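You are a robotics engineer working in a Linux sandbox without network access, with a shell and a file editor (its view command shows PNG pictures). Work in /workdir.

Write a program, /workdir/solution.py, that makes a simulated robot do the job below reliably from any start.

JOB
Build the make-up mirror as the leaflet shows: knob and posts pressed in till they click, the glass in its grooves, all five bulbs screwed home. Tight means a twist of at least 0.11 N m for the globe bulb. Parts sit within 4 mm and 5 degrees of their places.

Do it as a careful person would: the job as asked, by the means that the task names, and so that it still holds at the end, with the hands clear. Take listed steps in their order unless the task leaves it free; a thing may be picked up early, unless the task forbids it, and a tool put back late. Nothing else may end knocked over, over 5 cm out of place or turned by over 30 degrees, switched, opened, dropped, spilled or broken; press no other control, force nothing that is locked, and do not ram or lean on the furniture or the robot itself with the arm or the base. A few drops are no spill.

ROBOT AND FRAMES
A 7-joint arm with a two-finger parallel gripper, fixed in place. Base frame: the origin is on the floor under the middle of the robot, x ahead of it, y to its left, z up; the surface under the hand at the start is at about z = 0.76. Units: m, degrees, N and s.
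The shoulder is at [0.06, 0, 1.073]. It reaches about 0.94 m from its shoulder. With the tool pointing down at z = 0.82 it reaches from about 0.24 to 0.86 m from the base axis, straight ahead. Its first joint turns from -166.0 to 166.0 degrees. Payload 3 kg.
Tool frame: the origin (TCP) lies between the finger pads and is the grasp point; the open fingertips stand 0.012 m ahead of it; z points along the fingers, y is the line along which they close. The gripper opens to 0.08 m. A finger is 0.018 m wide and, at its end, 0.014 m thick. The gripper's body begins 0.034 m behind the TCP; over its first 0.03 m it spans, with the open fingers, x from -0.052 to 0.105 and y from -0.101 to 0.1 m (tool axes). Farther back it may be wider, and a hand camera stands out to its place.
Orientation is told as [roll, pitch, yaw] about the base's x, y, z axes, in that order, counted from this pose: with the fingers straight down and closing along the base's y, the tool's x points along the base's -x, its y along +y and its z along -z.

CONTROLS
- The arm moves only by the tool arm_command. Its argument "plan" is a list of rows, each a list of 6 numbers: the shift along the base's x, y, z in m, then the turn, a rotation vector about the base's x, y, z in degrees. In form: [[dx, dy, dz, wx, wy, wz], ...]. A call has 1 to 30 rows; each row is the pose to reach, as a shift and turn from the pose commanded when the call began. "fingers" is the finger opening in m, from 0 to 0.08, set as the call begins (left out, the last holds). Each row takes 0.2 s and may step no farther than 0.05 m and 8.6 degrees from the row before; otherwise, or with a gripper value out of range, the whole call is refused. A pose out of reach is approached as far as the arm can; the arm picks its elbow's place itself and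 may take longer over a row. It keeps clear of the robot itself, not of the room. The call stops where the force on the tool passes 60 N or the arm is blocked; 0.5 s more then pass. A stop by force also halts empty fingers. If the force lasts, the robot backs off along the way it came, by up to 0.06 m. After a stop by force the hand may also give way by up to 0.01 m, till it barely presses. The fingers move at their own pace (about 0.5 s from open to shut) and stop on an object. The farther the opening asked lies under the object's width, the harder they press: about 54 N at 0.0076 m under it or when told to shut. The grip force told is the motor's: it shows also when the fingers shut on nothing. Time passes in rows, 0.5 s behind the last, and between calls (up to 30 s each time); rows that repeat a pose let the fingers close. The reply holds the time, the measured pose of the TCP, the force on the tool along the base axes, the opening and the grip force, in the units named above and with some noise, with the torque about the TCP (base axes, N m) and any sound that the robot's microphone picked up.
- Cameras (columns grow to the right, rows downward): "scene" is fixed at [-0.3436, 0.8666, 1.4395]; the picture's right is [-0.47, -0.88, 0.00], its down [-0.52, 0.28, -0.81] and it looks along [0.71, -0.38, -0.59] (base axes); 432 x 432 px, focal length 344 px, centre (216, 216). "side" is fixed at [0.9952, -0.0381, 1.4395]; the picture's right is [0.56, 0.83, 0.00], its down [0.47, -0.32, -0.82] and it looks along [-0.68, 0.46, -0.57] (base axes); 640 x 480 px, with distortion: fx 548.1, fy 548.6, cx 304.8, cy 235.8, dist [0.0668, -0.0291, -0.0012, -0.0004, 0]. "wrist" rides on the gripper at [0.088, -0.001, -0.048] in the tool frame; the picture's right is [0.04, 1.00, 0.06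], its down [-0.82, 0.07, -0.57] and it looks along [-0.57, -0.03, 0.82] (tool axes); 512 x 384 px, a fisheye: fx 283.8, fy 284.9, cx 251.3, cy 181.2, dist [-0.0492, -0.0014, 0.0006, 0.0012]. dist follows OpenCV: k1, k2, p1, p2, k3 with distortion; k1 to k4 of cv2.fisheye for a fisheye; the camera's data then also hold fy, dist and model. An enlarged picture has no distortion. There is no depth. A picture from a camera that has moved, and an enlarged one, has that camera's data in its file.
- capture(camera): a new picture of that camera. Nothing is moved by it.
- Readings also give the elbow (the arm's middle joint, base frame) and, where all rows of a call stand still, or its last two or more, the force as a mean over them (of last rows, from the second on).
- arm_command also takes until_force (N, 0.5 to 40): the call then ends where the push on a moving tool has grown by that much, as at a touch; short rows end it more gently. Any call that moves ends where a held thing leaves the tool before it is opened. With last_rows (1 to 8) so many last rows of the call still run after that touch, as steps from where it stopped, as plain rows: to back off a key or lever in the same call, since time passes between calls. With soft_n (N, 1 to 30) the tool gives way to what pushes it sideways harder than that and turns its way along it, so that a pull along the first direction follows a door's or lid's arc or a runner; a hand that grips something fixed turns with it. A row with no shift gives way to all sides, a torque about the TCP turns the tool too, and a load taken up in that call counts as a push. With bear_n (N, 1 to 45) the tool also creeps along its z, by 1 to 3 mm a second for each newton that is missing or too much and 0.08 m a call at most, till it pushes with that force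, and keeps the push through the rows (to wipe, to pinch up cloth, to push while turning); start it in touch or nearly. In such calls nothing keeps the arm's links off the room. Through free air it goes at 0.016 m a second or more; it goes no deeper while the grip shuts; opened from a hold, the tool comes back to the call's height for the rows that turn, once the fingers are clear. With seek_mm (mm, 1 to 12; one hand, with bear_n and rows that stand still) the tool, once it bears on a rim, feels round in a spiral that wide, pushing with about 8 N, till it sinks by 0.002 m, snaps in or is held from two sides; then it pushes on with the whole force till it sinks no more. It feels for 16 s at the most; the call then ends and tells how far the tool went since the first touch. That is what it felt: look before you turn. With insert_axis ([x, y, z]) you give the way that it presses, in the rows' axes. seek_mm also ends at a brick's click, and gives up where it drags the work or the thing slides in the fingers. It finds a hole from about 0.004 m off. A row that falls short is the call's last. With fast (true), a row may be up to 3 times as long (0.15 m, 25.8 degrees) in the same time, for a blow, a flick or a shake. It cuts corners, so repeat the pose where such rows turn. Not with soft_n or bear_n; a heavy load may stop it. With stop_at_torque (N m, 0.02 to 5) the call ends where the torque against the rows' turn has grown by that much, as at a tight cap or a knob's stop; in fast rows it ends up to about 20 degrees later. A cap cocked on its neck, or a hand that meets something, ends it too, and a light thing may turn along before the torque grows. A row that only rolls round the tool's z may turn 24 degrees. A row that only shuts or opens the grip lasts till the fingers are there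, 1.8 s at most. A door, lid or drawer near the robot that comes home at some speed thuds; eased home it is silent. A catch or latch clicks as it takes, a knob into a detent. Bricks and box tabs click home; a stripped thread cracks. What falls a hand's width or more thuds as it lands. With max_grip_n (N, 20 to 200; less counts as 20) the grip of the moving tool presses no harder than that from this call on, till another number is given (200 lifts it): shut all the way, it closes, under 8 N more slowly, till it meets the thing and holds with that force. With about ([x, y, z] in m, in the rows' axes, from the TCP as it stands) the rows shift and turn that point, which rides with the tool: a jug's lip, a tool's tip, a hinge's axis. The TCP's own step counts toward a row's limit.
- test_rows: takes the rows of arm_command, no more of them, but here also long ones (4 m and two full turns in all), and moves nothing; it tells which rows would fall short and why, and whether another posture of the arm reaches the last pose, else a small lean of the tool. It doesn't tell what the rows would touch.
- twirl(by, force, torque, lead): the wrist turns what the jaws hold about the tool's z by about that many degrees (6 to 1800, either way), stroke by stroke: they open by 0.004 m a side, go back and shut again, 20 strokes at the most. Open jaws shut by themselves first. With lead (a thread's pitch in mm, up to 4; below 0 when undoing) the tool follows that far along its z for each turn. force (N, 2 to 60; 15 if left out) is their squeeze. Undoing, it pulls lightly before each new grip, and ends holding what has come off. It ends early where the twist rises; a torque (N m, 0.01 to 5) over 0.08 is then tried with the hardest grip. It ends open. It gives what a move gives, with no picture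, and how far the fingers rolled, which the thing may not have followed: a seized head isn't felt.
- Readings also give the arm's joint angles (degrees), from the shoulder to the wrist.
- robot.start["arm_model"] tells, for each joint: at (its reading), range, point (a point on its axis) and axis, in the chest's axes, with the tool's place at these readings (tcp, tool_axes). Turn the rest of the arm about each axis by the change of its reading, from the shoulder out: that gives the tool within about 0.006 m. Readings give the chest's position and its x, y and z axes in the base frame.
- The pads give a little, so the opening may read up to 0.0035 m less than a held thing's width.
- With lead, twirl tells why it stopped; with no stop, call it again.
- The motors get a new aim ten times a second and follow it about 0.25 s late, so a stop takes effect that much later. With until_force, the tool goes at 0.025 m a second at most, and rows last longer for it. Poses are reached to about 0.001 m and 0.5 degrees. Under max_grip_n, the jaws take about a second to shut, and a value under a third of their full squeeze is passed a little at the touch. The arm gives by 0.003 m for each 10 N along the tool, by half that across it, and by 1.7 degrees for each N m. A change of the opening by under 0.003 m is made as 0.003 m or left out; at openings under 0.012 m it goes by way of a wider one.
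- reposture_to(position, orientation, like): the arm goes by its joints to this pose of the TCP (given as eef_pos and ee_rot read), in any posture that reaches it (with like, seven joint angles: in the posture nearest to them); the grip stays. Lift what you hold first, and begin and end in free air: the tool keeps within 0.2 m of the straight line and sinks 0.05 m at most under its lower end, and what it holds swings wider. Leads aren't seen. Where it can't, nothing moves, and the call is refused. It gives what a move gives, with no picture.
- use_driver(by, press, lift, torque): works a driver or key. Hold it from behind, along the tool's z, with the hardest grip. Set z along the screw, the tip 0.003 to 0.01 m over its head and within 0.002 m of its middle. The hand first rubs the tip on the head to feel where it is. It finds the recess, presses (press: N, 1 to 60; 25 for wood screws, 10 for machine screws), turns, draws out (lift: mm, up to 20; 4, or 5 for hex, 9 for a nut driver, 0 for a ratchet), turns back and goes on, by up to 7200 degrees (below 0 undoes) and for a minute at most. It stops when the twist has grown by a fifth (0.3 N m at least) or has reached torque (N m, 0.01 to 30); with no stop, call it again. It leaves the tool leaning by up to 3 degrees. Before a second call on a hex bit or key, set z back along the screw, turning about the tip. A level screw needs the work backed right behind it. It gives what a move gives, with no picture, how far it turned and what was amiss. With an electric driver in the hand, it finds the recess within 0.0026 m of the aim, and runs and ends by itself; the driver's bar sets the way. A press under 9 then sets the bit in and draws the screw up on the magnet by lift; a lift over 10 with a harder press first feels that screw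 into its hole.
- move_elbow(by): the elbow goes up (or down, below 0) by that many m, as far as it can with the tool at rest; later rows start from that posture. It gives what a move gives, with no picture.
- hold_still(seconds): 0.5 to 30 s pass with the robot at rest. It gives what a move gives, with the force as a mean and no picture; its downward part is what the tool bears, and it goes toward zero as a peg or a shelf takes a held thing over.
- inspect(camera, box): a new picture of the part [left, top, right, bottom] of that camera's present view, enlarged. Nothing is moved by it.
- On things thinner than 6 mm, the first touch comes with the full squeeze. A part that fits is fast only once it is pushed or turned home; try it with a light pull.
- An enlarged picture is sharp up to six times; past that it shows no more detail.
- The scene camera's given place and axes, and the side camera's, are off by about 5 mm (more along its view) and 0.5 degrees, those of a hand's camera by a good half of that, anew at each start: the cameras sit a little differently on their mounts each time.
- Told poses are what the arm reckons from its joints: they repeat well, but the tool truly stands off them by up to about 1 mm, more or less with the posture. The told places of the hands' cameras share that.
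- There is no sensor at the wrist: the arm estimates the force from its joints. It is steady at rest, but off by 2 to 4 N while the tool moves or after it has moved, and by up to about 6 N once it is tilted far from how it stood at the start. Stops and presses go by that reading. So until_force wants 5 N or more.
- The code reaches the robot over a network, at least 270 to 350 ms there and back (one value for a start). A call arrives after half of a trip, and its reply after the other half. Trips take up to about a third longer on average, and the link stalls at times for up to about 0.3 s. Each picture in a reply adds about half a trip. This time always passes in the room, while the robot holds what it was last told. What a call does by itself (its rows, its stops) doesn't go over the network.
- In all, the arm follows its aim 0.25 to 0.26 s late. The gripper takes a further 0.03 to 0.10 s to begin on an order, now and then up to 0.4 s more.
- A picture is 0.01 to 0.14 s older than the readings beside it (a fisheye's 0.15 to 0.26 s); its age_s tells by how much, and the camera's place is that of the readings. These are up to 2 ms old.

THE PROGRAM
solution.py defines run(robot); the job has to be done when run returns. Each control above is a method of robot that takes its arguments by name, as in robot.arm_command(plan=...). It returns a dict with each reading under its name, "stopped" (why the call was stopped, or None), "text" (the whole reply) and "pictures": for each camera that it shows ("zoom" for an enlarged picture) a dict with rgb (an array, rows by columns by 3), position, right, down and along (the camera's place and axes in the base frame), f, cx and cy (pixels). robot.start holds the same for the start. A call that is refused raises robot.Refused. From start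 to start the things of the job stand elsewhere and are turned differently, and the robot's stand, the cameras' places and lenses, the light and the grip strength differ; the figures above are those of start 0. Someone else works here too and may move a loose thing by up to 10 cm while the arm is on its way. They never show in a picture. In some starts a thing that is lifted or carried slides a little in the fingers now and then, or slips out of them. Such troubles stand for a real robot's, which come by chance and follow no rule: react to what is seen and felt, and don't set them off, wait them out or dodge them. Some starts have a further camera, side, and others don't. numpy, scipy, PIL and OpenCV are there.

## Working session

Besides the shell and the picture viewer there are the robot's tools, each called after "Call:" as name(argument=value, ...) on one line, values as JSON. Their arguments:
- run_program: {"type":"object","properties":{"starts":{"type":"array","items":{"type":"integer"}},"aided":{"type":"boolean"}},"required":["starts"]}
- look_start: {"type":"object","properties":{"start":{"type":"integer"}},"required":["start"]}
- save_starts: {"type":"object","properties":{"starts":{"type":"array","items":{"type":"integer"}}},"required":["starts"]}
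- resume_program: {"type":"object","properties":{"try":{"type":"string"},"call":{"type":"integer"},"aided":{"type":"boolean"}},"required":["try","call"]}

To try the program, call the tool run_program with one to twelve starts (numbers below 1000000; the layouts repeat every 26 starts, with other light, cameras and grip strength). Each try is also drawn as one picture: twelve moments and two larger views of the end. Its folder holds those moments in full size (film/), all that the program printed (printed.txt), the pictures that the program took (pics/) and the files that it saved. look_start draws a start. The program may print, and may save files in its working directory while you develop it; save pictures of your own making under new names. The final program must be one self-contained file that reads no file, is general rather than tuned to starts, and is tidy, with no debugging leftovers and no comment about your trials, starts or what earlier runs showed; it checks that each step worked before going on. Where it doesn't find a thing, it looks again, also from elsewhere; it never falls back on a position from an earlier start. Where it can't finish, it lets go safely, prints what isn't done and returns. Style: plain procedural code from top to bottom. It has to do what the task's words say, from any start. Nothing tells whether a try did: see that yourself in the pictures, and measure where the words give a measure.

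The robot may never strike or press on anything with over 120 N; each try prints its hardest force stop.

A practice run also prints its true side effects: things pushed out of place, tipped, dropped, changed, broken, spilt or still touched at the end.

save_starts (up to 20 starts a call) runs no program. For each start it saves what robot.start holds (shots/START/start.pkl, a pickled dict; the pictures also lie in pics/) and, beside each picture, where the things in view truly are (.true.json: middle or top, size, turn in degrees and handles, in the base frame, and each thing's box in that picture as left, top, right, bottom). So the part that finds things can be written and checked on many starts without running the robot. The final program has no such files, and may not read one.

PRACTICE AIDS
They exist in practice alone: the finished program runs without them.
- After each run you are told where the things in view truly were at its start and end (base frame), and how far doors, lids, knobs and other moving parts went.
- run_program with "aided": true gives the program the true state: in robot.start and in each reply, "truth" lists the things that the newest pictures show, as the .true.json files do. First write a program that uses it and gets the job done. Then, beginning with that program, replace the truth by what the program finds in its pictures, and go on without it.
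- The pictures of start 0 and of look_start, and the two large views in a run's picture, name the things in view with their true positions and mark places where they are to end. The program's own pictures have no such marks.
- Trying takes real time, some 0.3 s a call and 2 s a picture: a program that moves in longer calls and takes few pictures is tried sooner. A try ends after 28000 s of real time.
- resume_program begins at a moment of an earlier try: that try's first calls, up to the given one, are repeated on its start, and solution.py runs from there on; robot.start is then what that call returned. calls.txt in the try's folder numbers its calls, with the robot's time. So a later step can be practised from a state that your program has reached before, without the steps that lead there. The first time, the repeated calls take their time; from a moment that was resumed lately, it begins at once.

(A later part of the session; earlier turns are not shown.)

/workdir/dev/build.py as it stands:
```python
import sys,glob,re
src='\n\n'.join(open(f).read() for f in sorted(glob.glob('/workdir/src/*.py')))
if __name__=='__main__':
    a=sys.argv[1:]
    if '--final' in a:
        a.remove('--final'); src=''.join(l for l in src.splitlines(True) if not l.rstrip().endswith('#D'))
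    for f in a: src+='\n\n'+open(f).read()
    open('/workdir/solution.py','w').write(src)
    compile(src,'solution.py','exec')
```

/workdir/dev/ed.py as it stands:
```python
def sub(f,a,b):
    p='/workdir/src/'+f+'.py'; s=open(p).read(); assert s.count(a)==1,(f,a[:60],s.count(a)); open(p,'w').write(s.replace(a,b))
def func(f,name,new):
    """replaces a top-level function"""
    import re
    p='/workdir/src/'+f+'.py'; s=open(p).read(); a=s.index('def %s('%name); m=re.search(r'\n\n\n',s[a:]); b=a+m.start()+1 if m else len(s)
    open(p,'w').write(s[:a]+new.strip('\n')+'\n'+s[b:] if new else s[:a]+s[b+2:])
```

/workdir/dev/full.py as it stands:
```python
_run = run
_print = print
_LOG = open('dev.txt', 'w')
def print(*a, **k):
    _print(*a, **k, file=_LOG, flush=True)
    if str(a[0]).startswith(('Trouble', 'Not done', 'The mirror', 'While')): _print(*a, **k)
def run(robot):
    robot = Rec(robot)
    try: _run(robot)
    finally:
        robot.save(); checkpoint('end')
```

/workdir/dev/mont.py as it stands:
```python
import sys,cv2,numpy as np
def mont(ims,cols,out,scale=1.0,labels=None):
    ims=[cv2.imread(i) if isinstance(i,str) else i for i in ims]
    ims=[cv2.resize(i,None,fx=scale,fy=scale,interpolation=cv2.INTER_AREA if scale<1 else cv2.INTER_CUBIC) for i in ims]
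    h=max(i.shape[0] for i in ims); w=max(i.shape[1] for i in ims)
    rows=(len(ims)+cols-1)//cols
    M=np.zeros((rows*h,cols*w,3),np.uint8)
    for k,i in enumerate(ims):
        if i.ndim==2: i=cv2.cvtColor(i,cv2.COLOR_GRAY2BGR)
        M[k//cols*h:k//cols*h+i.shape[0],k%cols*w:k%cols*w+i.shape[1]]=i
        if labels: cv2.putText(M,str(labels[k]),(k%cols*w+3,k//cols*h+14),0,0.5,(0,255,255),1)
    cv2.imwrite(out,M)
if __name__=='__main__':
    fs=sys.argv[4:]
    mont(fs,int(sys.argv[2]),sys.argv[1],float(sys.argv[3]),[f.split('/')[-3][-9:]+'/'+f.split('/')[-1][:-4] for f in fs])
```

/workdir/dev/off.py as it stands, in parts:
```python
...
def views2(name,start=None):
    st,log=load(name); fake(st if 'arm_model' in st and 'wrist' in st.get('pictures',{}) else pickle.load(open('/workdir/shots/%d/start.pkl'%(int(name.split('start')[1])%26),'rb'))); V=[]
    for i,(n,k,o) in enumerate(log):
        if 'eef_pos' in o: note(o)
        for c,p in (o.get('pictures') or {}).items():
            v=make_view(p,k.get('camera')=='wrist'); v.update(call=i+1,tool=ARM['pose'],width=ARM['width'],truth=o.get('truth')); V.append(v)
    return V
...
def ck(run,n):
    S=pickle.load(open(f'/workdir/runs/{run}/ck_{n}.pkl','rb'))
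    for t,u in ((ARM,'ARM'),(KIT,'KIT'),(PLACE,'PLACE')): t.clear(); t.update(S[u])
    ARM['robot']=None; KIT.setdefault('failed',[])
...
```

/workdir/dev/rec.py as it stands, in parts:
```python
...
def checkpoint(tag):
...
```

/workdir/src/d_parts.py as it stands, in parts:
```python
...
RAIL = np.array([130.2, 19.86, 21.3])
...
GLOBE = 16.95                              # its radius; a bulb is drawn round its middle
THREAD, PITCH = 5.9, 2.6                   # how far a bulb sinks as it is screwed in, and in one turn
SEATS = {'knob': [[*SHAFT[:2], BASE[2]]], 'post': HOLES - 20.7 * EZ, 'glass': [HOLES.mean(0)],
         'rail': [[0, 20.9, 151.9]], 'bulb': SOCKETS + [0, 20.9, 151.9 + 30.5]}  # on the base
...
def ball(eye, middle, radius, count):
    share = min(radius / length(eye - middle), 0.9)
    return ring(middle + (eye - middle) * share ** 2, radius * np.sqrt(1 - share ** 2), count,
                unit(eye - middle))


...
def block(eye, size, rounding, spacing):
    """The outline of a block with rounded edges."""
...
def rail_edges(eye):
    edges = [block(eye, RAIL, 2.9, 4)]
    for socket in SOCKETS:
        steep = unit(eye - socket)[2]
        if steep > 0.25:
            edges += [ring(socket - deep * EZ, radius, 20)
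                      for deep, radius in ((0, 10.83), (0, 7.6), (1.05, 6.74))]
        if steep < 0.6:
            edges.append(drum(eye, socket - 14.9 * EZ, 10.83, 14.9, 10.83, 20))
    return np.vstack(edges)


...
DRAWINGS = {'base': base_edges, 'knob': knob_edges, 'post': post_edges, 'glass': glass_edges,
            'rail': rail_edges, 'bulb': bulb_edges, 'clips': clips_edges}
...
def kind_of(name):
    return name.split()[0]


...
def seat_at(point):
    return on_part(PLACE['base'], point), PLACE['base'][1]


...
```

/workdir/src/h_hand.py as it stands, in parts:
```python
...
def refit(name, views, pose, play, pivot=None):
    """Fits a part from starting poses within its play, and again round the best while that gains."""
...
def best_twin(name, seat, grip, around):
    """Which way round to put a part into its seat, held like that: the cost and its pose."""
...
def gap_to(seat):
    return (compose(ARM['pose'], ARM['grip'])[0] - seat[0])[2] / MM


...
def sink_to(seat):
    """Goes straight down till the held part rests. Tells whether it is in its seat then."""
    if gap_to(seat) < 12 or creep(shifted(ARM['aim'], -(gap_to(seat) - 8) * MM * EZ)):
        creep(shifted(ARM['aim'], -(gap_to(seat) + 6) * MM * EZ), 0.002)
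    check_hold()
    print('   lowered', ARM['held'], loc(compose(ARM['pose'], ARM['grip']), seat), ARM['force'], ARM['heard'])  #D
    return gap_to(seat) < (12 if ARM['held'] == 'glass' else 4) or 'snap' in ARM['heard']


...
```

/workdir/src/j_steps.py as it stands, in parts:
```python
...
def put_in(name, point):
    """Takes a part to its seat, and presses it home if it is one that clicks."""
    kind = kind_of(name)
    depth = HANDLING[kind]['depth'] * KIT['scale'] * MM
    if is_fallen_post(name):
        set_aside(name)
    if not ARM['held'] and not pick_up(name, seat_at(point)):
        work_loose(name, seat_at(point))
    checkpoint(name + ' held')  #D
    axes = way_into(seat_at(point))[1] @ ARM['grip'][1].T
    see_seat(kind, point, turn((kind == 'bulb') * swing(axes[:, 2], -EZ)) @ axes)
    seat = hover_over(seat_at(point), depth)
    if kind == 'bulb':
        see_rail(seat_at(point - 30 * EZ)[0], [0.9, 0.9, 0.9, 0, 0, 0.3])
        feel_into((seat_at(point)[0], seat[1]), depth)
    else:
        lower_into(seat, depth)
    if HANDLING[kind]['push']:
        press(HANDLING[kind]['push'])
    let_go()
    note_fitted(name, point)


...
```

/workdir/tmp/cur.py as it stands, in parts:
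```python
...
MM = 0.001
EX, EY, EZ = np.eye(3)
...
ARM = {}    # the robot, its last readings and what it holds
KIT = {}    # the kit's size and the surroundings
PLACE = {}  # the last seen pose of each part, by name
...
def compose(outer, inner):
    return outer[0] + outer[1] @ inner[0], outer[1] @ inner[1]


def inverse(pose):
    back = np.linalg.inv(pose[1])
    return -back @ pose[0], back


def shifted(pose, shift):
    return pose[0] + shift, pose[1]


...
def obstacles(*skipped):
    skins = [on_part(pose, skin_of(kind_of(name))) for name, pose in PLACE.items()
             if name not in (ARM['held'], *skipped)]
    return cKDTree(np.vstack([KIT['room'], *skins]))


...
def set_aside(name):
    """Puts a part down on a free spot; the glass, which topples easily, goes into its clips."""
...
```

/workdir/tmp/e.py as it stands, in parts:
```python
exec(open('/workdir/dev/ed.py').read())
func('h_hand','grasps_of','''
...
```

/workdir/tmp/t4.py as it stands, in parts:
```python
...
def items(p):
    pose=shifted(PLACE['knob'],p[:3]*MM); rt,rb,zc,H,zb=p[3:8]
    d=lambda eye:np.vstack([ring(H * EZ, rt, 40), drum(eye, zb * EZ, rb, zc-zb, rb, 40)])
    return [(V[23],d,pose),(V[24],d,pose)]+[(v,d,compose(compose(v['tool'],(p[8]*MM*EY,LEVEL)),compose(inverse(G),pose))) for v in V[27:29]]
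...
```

```bash
cd /workdir && for r in 54 64 48 57; do echo "--- $r"; grep -n -B4 -A3 -E "^   rail .* 0\.[0-4][0-9]$" runs/042_start$r/dev.txt | cut -c1-150; done; echo; grep -n -B8 -A14 "offset bulb 2 (5.9" runs/042_start54/dev.txt | cut -c1-150;  grep -n -B6 -A3 "offset bulb 3 (5.1" runs/042_start63/dev.txt | cut -c1-150; ls runs/042_start{54,64,48,57}/f*rail_[0-4]*.jpg
```

```text
--- 54
189-   gripped 34.2 of 35.1 off [-0.11  0.22 -0.43] [ 0.5 -0.8  0.4]
190-== bulb 2 held: call 572, t 1695, real 2761
191-   seat: rail (0.2 0.4 -0.1 | 0.0 0.0 -0.1) 0.90
192-   in hand bulb 2 (0.4 -0.2 -0.8 | -0.3 0.6 8.4) 0.89 
193:   rail (-0.3 0.8 -0.2 | 0.0 0.0 -0.3) 0.26
194-   felt (0, 0) (0.4 -0.4 1.4 | -0.1 0.2 0.2) [5.5 0.  1.4]
195-   seat: rail (-5.6 0.9 -0.0 | 0.0 -0.0 0.1) 0.78
196-   offset bulb 2 (5.9 0.1 2.4 | -0.8 -0.2 -0.2) 0.90 
--- 64
194-   gripped 32.5 of 33.4 off [-0.3  -0.39  0.81] [-0.5  0.2  1. ]
195-== bulb 1 held: call 627, t 1753, real 2804
196-   seat: rail (0.1 0.2 0.0 | -0.0 -0.0 -0.1) 0.94
197-   in hand bulb 1 (0.1 -0.1 0.1 | 0.4 0.2 -0.2) 0.84 
198:   rail (0.5 0.6 -0.2 | 0.0 -0.0 -0.1) 0.16
199-   felt (0, 0) (-0.2 0.4 1.2 | -0.1 0.1 -0.2) [0.4 0.3 2.6]
200-   seat: rail (0.1 -0.1 0.0 | 0.0 -0.0 -0.1) 0.98
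201-   offset bulb 1 (-0.1 0.6 1.5 | -0.6 0.2 0.0) 0.93 
--- 48
215-   gripped 33.4 of 34.2 off [ 0.11 -0.08  0.08] [-2.6  0.4  1.1]
216-== bulb 5 held: call 736, t 2007, real 3308
217-   seat: rail (0.5 0.3 0.1 | -0.0 -0.0 -0.0) 0.92
218-   in hand bulb 5 (0.7 0.1 -0.0 | 0.5 -0.4 0.0) 0.81 
219:   rail (-0.1 -0.2 0.2 | -0.0 0.0 0.1) 0.15
220-   felt (0, 0) (0.1 0.2 0.1 | -0.3 0.1 -0.0) [-1.3 -1.3 -0.5]
221-   seat: rail (0.3 0.1 0.2 | -0.0 -0.0 0.1) 0.71
222-   offset bulb 5 (0.3 0.5 0.6 | -0.7 0.5 0.0) 0.93 
--- 57
192-   gripped 32.6 of 33.6 off [-0.01 -0.29 -0.68] [0.3 0.1 1.6]
193-== bulb 5 held: call 620, t 1599, real 2850
194-   seat: rail (-0.2 -0.2 -0.0 | -0.0 0.0 0.2) 0.87
195-   in hand bulb 5 (0.6 0.4 0.9 | 0.1 -0.6 1.3) 0.82 
196:   rail (-0.0 -0.9 -0.1 | -0.0 0.0 0.2) 0.42
197-   felt (0, 0) (-0.2 0.1 0.1 | 0.1 0.1 0.3) [5.3 1.7 3.2]
198-   seat: rail (-0.1 -0.2 0.0 | 0.0 -0.0 -0.0) 0.91
199-   offset bulb 5 (0.9 0.5 0.2 | -0.8 0.6 -0.0) 0.93 

188-   locate bulb 2 (330.7 84.3 17.4 | 69.1 66.9 -31.0) change (-0.1 0.1 -0.3 | 0.2 0.3 0.2) 0.84 
189-   gripped 34.2 of 35.1 off [-0.11  0.22 -0.43] [ 0.5 -0.8  0.4]
190-== bulb 2 held: call 572, t 1695, real 2761
191-   seat: rail (0.2 0.4 -0.1 | 0.0 0.0 -0.1) 0.90
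192-   in hand bulb 2 (0.4 -0.2 -0.8 | -0.3 0.6 8.4) 0.89 
193-   rail (-0.3 0.8 -0.2 | 0.0 0.0 -0.3) 0.26
194-   felt (0, 0) (0.4 -0.4 1.4 | -0.1 0.2 0.2) [5.5 0.  1.4]
195-   seat: rail (-5.6 0.9 -0.0 | 0.0 -0.0 0.1) 0.78
196:   offset bulb 2 (5.9 0.1 2.4 | -0.8 -0.2 -0.2) 0.90 
197-== bulb 2 in socket: call 599, t 1744, real 2809
198-   twirl 108 0.06 z 999.9 [ 1.3 -1.1 -0.4] None 108.0 -11.0 w 52 t 1752 
199-   twirl 108 0.06 z 998.9 [ 0.5 -2.1  0. ] None 108.0 -9.2 w 52 t 1767 
200-   twirl 108 0.06 z 998.4 [ 0.5 -0.7 -0.1] None 108.0 -8.9 w 52 t 1782 
201-   twirl 108 0.06 z 997.8 [ 0.9 -1.2  0.1] None 108.0 -7.6 w 52 t 1797 
202-   twirl 108 0.06 z 996.4 [ 1.4 -0.7  0.8] None 108.0 -8.9 w 52 t 1820 
203-   twirl 108 0.06 z 995.9 [ 1.4 -1.3 -0.2] None 108.0 -7.4 w 52 t 1833 
204-   twirl 108 0.06 z 994.8 [ 0.2 -1.2  0.3] None 108.0 -7.5 w 52 t 1847 
205-   twirl 108 0.06 z 994.7 [ 2.  -1.7 -0.2] None 108.0 -7.2 w 52 t 1861 
206-   twirl 108 0.06 z 993.8 [ 0.3 -0.5  0.4] None 108.0 -7.2 w 52 t 1876 
207-   twirl 108 0.06 z 992.6 [-0.1 -2.  -0.3]  to the torque asked for 64.0 -39.2 w 52 t 1897 
208-   twirl 6 0.135 z 992.6 [ 0.4 -1.5  0. ] None 6.0 -33.5 w 52 t 1902 
209-   twirl 6 0.135 z 992.6 [ 0.4 -1.9 -0.3] None 6.0 -27.7 w 52 t 1908 
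210-   twirl 6 0.135 z 992.4 [ 0.4 -1.7  0.1]  to the torque asked for 0.0 -23.7 w 52 t 1921 
211-== bulb 3 held: call 654, t 1780, real 2888
212-   seat: rail (0.0 -0.1 0.1 | -0.0 -0.0 -0.0) 0.91
213-   in hand bulb 3 (0.1 -0.8 -0.7 | 0.2 0.4 0.2) 0.87 
214-   rail (-0.3 0.6 -0.3 | -0.0 -0.0 -0.1) 0.64
215-   felt (0, 0) (-0.3 -0.1 0.9 | -0.1 0.1 0.2) [-0.4  1.3  5.4]
216-   seat: rail (-4.8 -0.5 0.0 | 0.0 -0.0 0.0) 0.95
217:   offset bulb 3 (5.1 0.5 2.0 | -1.2 0.5 -0.0) 0.91 
218-== bulb 3 in socket: call 678, t 1822, real 2928
219-   twirl 108 0.06 z 984.1 [1.7 0.1 0.7] None 108.0 -6.1 w 52 t 1831 
220-   twirl 108 0.06 z 984.0 [ 0.3  1.  -0.6] None 108.0 -6.1 w 52 t 1847 
runs/042_start48/f081_rail_14.jpg
runs/042_start54/f074_rail_25.jpg
runs/042_start57/f078_rail_41.jpg
runs/042_start64/f078_rail_16.jpg
```

```bash
cd /workdir && ls runs/042_start54/f07[3-8]*.jpg runs/042_start63/f0[89]*.jpg | tail -14; python dev/mont.py tmp/m.png 2 0.7 runs/042_start54/f074_rail_25.jpg runs/042_start54/f075_rail*.jpg $(ls runs/042_start63/f*rail_9[45].jpg | tail -1) runs/042_start64/f078_rail_16.jpg
```

```text
runs/042_start54/f073_bulb2_89.jpg
runs/042_start54/f074_rail_25.jpg
runs/042_start54/f075_rail_77.jpg
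runs/042_start54/f076_bulb2_90.jpg
runs/042_start54/f077_rail_94.jpg
runs/042_start54/f078_bulb2_84.jpg
runs/042_start63/f080_bulb3_85.jpg
runs/042_start63/f081_rail_90.jpg
runs/042_start63/f082_bulb3_86.jpg
runs/042_start63/f083_rail_64.jpg
runs/042_start63/f084_rail_95.jpg
runs/042_start63/f085_bulb3_90.jpg
runs/042_start63/f086_rail_83.jpg
runs/042_start63/f087_bulb3_85.jpg
```

View /workdir/tmp/m.png

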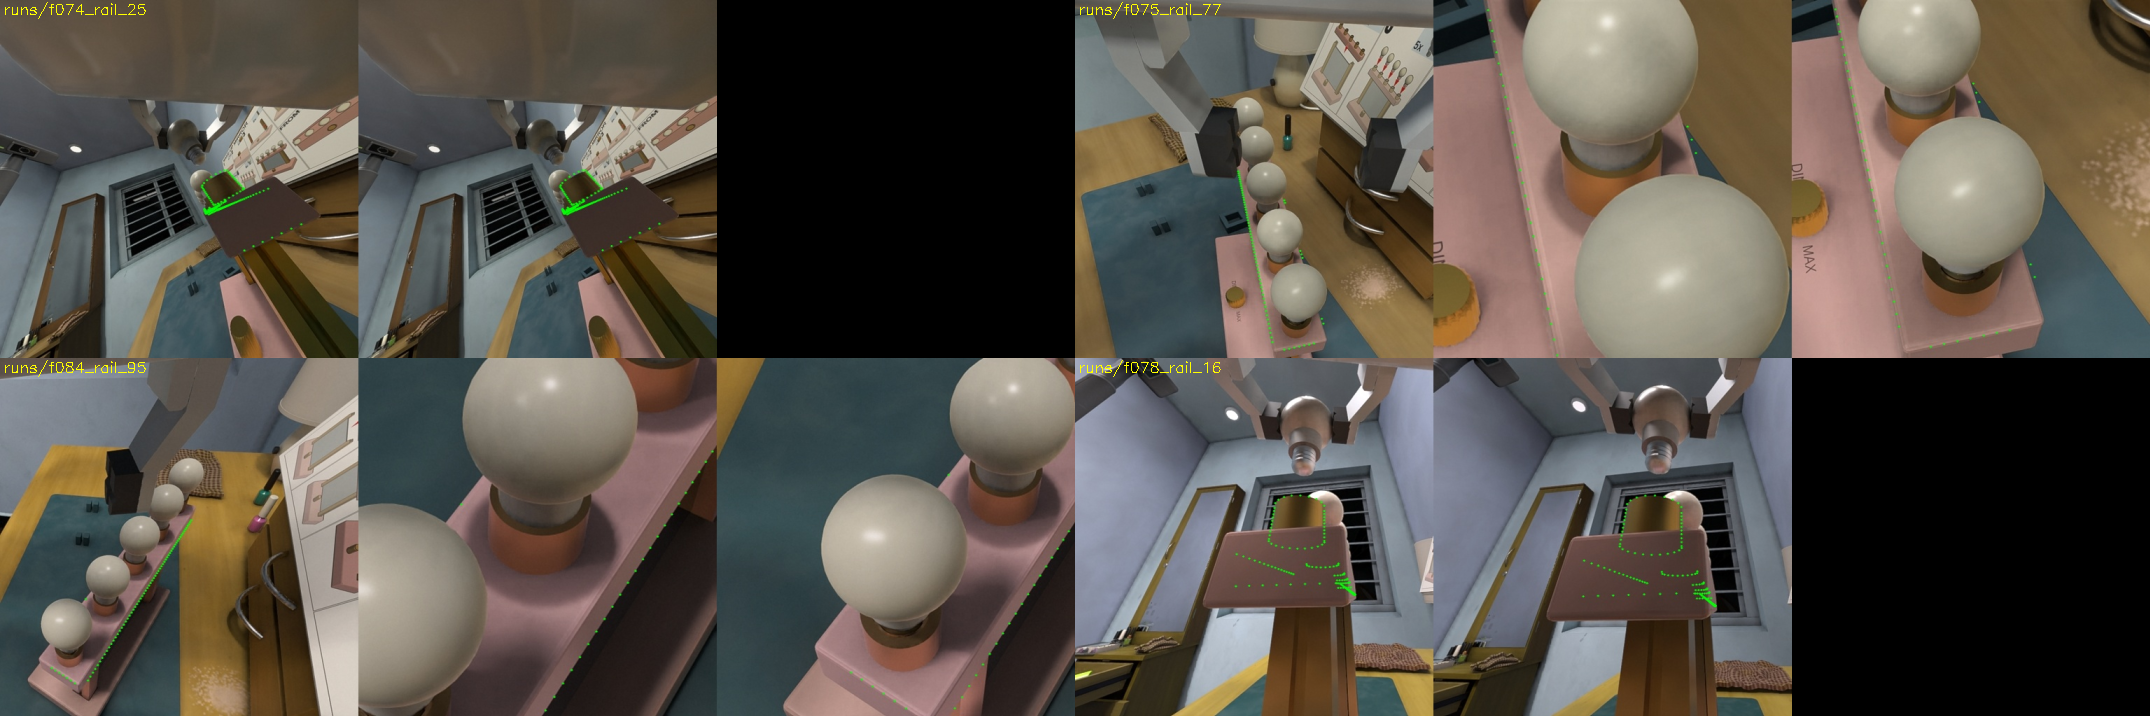

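```bash
cd /workdir && cat dev/off.py dev/calls.py dev/resume.py
```

```text
# offline helpers: exec this
import sys,pickle,glob,time,types
sys.path.insert(0,'/workdir/dev')
import build
open('/workdir/tmp/cur.py','w').write(build.src)
exec(compile(build.src,'/workdir/tmp/cur.py','exec'))
from mont import mont
from lst import things
np.set_printoptions(precision=2,suppress=True,linewidth=200)
def fake(start): wake(types.SimpleNamespace(start=start))
def shot(s):
    st=pickle.load(open(f'/workdir/shots/{s}/start.pkl','rb')); fake(st); return st
def load(name):
    f=sorted(glob.glob(f'/workdir/runs/{name}/log.pkl'))[-1]
    st,log=pickle.load(open(f,'rb'))
    for n,k,o in log:
        for p in (o.get('pictures') or {}).values(): p['rgb']=cv2.imdecode(p['rgb'],1)
    return st,log
def views_of(name):
    """all views of a run, and the union of truths (first seen)"""
    st,log=load(name); fake(st); V=[]; T=list(st.get('truth',[]))
    for i,(n,k,o) in enumerate(log):
        if 'eef_pos' in o: note(o)
        for c,p in (o.get('pictures') or {}).items():
            v=make_view(p,k.get('camera')=='wrist'); v.update(call=i+1,tool=ARM['pose'],width=ARM['width'],truth=o.get('truth')); V.append(v)
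        for t in o.get('truth') or []:
            if not any(t['name']==u['name'] and length(np.subtract(t.get('centre',0),u.get('centre',0)))<0.01 for u in T): T.append(t)
    return V,T
bgr=lambda v:np.ascontiguousarray(v['rgb'][...,::-1])
def draw(v,items,scale=1,im=None,screens=()):
    if im is None: im=cv2.resize(bgr(v),None,fx=scale,fy=scale,interpolation=cv2.INTER_CUBIC)
    for d,pose in items:
        P,_=edges_in(v,d,pose,screens)
        for u in project(v,P): cv2.circle(im,tuple(int(x) for x in ((u+.5)*scale-.5)*16),10,(0,255,0),-1,cv2.LINE_AA,4)
    return im
def crop(v,items,point,r,size=256,gamma=1):
    u=project(v,point); h=v['focal'][0]*r/length(point-eye_of(v)[0]); k=size/2/h
    im=cv2.warpAffine(bgr(v),np.array([[k,0,size/2-k*u[0]],[0,k,size/2-k*u[1]]]),(size,size),flags=cv2.INTER_CUBIC)
    if gamma!=1: im=(255*(im/255.)**gamma).astype(np.uint8)
    for d,pose in items:
        P,_=edges_in(v,d,pose,())
        for q in (project(v,P)-u)*k+size/2: cv2.circle(im,tuple(int(x) for x in q*16),10,(0,255,0),-1,cv2.LINE_AA,4)
    return np.ascontiguousarray(im[::-1,::-1])
def tr(T,n): return [t for t in T if t['name'].endswith(n)]
def tpose(t): return np.array([*t['centre'][:2],t['foot_top_z'][0]]),turn(t['yaw']*EZ)
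SETS=['011_start%d'%s for s in (0,1,2,3,4)]+['010_start5']+['011_start%d'%s for s in (7,10,11,13,17,18)]
def setup(n):
    V,T=views_of(n)
    KIT['scale'],ARM['mount'],B=pickle.load(open('/workdir/tmp/cal.pkl','rb'))[n]
    B=(B[0],turn(heading(B[1][:,0])*EZ))
    return V,T,B,V[0:12:3]+V[12:17]
exec(open('/workdir/dev/rec.py').read())
def state(run,n):
    st=pickle.load(open(f'/workdir/runs/{run}/ck_{n}.pkl','rb')); ARM['mount']=st['ARM']['mount']; KIT.update(st['KIT']); PLACE.update(st['PLACE'])
def dimfit(items,p,sig,reaches=(1,.7,.5,.4,.3,.3)):
    """items(p) -> list of (view, drawing, pose); drawings must keep their point count for small changes"""
    p=np.array(p,float); p0=p.copy(); sig=np.array(sig,float)
    def pts(p,eyes=None):
        o=[];E=[]
        for k,(v,d,pose) in enumerate(items(p)):
            eye=eyes[k] if eyes else (eye_of(v)[0]-pose[0])@pose[1]/(KIT['scale']*MM); e=d(eye); E.append(eye)
            o.append((v,on_part(pose,e[:,:3]),e[:,3:]@pose[1].T))
        return o,E
    for r in reaches:
        A,E=pts(p); D=[pts(p+np.eye(len(p))[i]*sig[i]*1e-5,E)[0] for i in range(len(p))]; R=[]
        for k,(v,P,Wy) in enumerate(A):
            s=in_sight(v,P); sd,off,gr,cl=search_edges(v,P[s],Wy[s],r)
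            R.append(np.c_[np.array([((d[k][1]-P)[s]*sd).sum(1)*1e8 for d in D]).T,off,cl/(.1+gr**2)])
        R=np.vstack(R); J,off,cl=R[:,:-2],R[:,-2],R[:,-1]; d=np.zeros(len(p))
        for _ in range(6):
            e=J@d-off; w=cl/(1+(e/(.3*r))**2); d=np.linalg.solve(J.T*w@J+np.eye(len(p)),J.T*w@off-(p-p0)/sig)
        p=p+d*sig
    return p,np.sqrt((w*e*e).sum()/w.sum())
def views2(name,start=None):
    st,log=load(name); fake(st if 'arm_model' in st and 'wrist' in st.get('pictures',{}) else pickle.load(open('/workdir/shots/%d/start.pkl'%(int(name.split('start')[1])%26),'rb'))); V=[]
    for i,(n,k,o) in enumerate(log):
        if 'eef_pos' in o: note(o)
        for c,p in (o.get('pictures') or {}).items():
            v=make_view(p,k.get('camera')=='wrist'); v.update(call=i+1,tool=ARM['pose'],width=ARM['width'],truth=o.get('truth')); V.append(v)
    return V
def st(n):
    a,k,p=pickle.load(open('/workdir/tmp/st_%s.pkl'%n,'rb'))
    for t,u in ((ARM,a),(KIT,k),(PLACE,p)): t.clear(); t.update(u)
    ARM['robot']=None; KIT.setdefault('failed',[])
STS=(0,1,2,3,4,5,7,10,11,13,17,18)
tl=lambda g: 'none' if g is None else loc((g[0],g[1]@TOOL_DOWN)).split('|')[1]
import re
def held_views(run,kind):
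    """(name, checkpoint state, in-hand views, pose by the pick's grip) for each pick of a kind in a run"""
    V=views2(run)
    for name,ck in re.findall(r'== (%s[ \d]*) held: call (\d+)'%kind,open(f'/workdir/runs/{run}/printed.txt').read()):
        S=pickle.load(open(f'/workdir/runs/{run}/ck_{ck}.pkl','rb')); state(run,ck); grip=S['ARM']['grip']
        skip={'glass':4,'rail':4,'bulb':3}.get(kind,2)
        vs=[v for v in V if v['call']>int(ck)][skip:skip+len(SPOTS[kind])]
        if vs and not vs[0]['model']: yield name,S,vs,compose(vs[0]['tool'],grip)
def hand_views(run,kind):
    """in-hand picture sets of a run: (name, views, true pose-ish dict); found as runs of len(SPOTS) zooms while a thing of the kind is gripped"""
    st,log=load(run); V={v['call']:v for v in views2(run)}; cks=sorted(int(f.split('_')[-1][:-4]) for f in glob.glob(f'/workdir/runs/{run}/ck_*.pkl')); state(run,cks[0]); n=len(SPOTS[kind])
    for c in V:
        if all(c+j in V for j in range(n)) and c-1 not in V and V[c]['width']<.006 and c+n not in V: yield [V[c+j] for j in range(n)]
def ck(run,n):
    S=pickle.load(open(f'/workdir/runs/{run}/ck_{n}.pkl','rb'))
    for t,u in ((ARM,'ARM'),(KIT,'KIT'),(PLACE,'PLACE')): t.clear(); t.update(S[u])
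    ARM['robot']=None; KIT.setdefault('failed',[])
def why(pose,laden=None):
    """which obstacle limits a pose"""
    laden=bool(ARM['held']) if laden is None else laden
    out={}
    for name,pts in [('room',KIT['room'])]+[(n,on_part(p,skin_of(kind_of(n)))) for n,p in PLACE.items() if n!=ARM['held']]:
        out[name]=round(float(leeway([pose],ARM['width'],cKDTree(pts),laden)[0]),1)
    k=min(out,key=out.get)
    return k,out[k],'slack %.0f'%postures([pose])[1][0]
import pickle,sys,numpy as np
np.set_printoptions(precision=1,suppress=True,linewidth=220)
st,log=pickle.load(open('/workdir/runs/%s/log.pkl'%sys.argv[1],'rb'))
log=[l for l in log if 'refused' not in l[2]]
for r in sys.argv[2:]:
    a,b=map(int,r.split('-'))
    for i in range(a-1,b):
        n,k,o=log[i]
        if 'eef_pos' in o: print(i+1,n[:9],{a:b for a,b in k.items() if a not in('plan','position','orientation','like')} or '',len(k.get('plan',[])),np.array(k['plan'][-1])*[1e3,1e3,1e3,1,1,1] if 'plan' in k else '','->',np.array(o['eef_pos'])*1000,o['ee_rot'],'F',o.get('ft_force'),'J',np.round(o['joint angles']).astype(int),o.get('heard') or '',str(o['stopped'] or '')[:70],'OUT' if 'out of reach' in o['text'] else '')
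# usage: python dev/resume.py runs/012_start0 CALL 'python statements'   -> builds solution.py
import sys,zlib,base64,os
d,n,code=sys.argv[1:4]
blob=base64.b64encode(zlib.compress(open(f'/workdir/{d}/ck_{n}.pkl','rb').read())).decode()
body=''.join('        '+l+'\n' for l in code.split('\n'))
open('/workdir/tmp/x.py','w').write(f"SNAP=1\nCALL0={n}\nBLOB='{blob}'\ndef run(robot):\n    robot=Rec(robot)\n    resume(robot,BLOB)\n    try:\n{body}    finally:\n        robot.save()\n")
os.system('cd /workdir && python dev/build.py dev/rec.py tmp/x.py')
```

```bash
cd /workdir && cat > tmp/t50.py <<'E'
exec(open('/workdir/dev/off.py').read())
old=rail_edges
def new(eye):
    return np.vstack([old(eye)]+[ball(eye, KIT['fitted'][name] - SEATS['rail'][0] - THREAD * EZ, GLOBE - 0.1, 40) for name in KIT['screwed']])
for run in sys.argv[1:]:
    V=views2(run)
    for name,n in re.findall(r'== (bulb \d) in socket: call (\d+)',open(f'/workdir/runs/{run}/dev.txt').read())[2:]:
        ck(run,n); vs=[v for v in V if v['call']<=int(n)][-4:]
        out=[]
        for d in (old,new):
            DRAWINGS['rail']=d
            for dx in (0,-3,4):
                p,m=refit('rail',vs[:3],shifted(PLACE['rail'],dx*MM*PLACE['rail'][1][:,0]),[3,3,.3,0,0,1.5]); l=compose(inverse(PLACE['rail']),p)[0]*1000
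                out.append('%.1f,%.1f(%.2f)'%(l[0],l[1],m))
            out.append('|')
        b=refit(name,vs[3:],PLACE[name],[1,1,2,6,6,.7])
        print(run[-2:],name,*out,compose(inverse(PLACE[name]),b[0])[0]*1000,flush=True)
E
python tmp/t50.py 042_start54 042_start63 042_start48 042_start58 042_start60
```

```text
54 bulb 4 0.0,0.0(0.94) 0.0,0.0(0.94) 0.0,0.0(0.94) | 0.0,0.0(0.93) 0.0,0.0(0.93) 0.0,0.0(0.93) | [-0.11  1.25  2.26]
54 bulb 5 0.0,-0.0(0.95) 0.0,-0.0(0.95) 0.0,-0.0(0.95) | 0.0,0.0(0.94) 0.0,0.0(0.94) 0.0,0.0(0.94) | [-0.46  1.08  2.31]
54 bulb 2 6.7,-0.8(0.74) -0.0,0.0(0.78) 6.7,0.0(0.73) | 6.8,-0.8(0.81) 0.0,-0.0(0.61) 6.8,-0.8(0.81) | [6.12 0.1  2.53]
63 bulb 5 -0.0,0.0(0.89) -0.0,0.0(0.90) -0.0,0.0(0.90) | 0.0,0.0(0.89) 0.0,0.0(0.89) 0.0,0.0(0.89) | [0.23 0.62 2.01]
63 bulb 4 0.0,0.0(0.95) 0.0,-0.0(0.95) 0.0,-0.0(0.95) | 0.0,0.0(0.93) 0.0,0.0(0.93) 0.0,0.0(0.93) | [-0.07  0.99  1.82]
63 bulb 3 -0.0,-0.0(0.96) -0.0,0.0(0.96) 5.3,-0.0(0.93) | 5.3,0.0(0.91) -0.0,-0.0(0.69) 5.3,0.0(0.91) | [5.25 0.53 2.  ]
48 bulb 4 0.0,0.0(0.92) -0.0,-0.0(0.92) -0.0,-0.0(0.92) | 0.0,0.0(0.91) 0.0,0.0(0.91) 0.0,0.0(0.91) | [0.49 0.64 0.47]
48 bulb 3 0.0,0.0(0.93) 0.0,-0.0(0.93) 0.0,-0.0(0.93) | 0.0,0.0(0.92) 0.0,0.0(0.92) 0.0,0.0(0.92) | [0.87 0.59 0.52]
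48 bulb 5 0.0,0.0(0.71) -0.0,-0.0(0.71) 6.3,0.0(0.71) | 0.3,0.0(0.78) 0.2,0.0(0.78) 0.5,0.0(0.78) | [0.27 0.51 0.6 ]
58 bulb 3 0.0,-0.0(0.95) -0.0,-0.0(0.95) -0.0,-0.0(0.95) | 0.0,0.0(0.94) 0.0,0.0(0.94) 0.0,0.0(0.94) | [0.05 1.01 2.28]
58 bulb 5 0.0,0.0(0.93) 0.0,0.0(0.93) 0.0,0.0(0.93) | 0.0,0.0(0.92) 0.0,0.1(0.92) 0.0,0.1(0.92) | [-0.4   1.    2.05]
58 bulb 4 0.0,-0.0(0.96) -5.2,0.0(0.96) 0.0,-0.0(0.96) | 0.1,0.0(0.92) 0.1,0.0(0.92) 0.1,0.0(0.92) | [-0.69  0.96  2.13]
60 bulb 4 0.0,-0.0(0.89) -0.0,0.0(0.89) -0.0,0.0(0.89) | 0.0,-0.0(0.89) 0.0,-0.0(0.89) 0.0,-0.0(0.89) | [0.26 0.19 0.26]
60 bulb 2 0.0,-0.0(0.90) 0.0,-0.0(0.90) 0.0,-0.0(0.90) | 0.0,0.0(0.89) 0.0,0.0(0.90) 0.0,0.0(0.90) | [0.36 0.2  0.21]
60 bulb 3 0.0,0.0(0.95) -0.0,0.0(0.95) 0.0,0.0(0.95) | 0.1,-0.0(0.93) 0.0,-0.0(0.93) 0.1,-0.0(0.93) | [0.26 0.25 0.4 ]
```

```bash
cd /workdir && python - <<'E'
exec(open('dev/ed.py').read())
sub('d_parts',"""    edges = [block(eye, RAIL, 2.9, 4)]
""","""    globes = [KIT['fitted'][name] - SEATS['rail'][0] for name in KIT['fast'] if 'bulb' in name]
    edges = [block(eye, RAIL, 2.9, 4)]
    edges += [ball(eye, globe - THREAD * EZ, GLOBE - 0.1, 40) for globe in globes]
""")
sub('j_steps',"""    checkpoint(name + ' held')  #D
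""","""    if best_twin(name, seat_at(point), ARM['grip'], obstacles())[0] == np.inf:
        set_aside(name)
        raise RuntimeError(f'the {kind} needs another grip')
    checkpoint(name + ' held')  #D
""")
sub('h_hand',"""    return gap_to(seat) < (12 if ARM['held'] == 'glass' else 4)""","""    if gap_to(seat) < -4.5 and not ARM['stopped']:
        raise LookupError(f"there is nothing under the {kind_of(ARM['held'])}")
    return gap_to(seat) < (12 if ARM['held'] == 'glass' else 4)""")
E
grep -h "lowered" runs/042*/dev.txt runs/035*/dev.txt runs/034*/dev.txt | python -c "
import sys,re,collections
d=collections.defaultdict(list)
for l in sys.stdin:
    m=re.match(r'\s+lowered (\w+)[ \d]* \((\S+) (\S+) (\S+)',l); d[m[1]].append(float(m[4]))
for k,v in d.items(): v=sorted(v); print(k,len(v),v[:5],v[-5:])"
python dev/build.py dev/rec.py dev/full.py
```

```text
knob 30 [-0.5, 0.1, 0.3, 0.3, 0.3] [1.4, 1.4, 1.5, 8.6, 9.1]
post 56 [-0.1, 0.1, 0.3, 0.3, 0.4] [1.4, 1.5, 1.6, 1.6, 1.9]
glass 39 [-1.8, -1.6, -1.6, -1.3, -1.1] [0.2, 0.5, 1.3, 128.2, 128.7]
rail 28 [-0.9, -0.9, -0.9, -0.7, -0.7] [0.0, 0.4, 0.5, 0.5, 0.5]
bulb 6 [-0.4, -0.1, 0.1, 0.2, 0.5] [-0.1, 0.1, 0.2, 0.5, 0.7]
```

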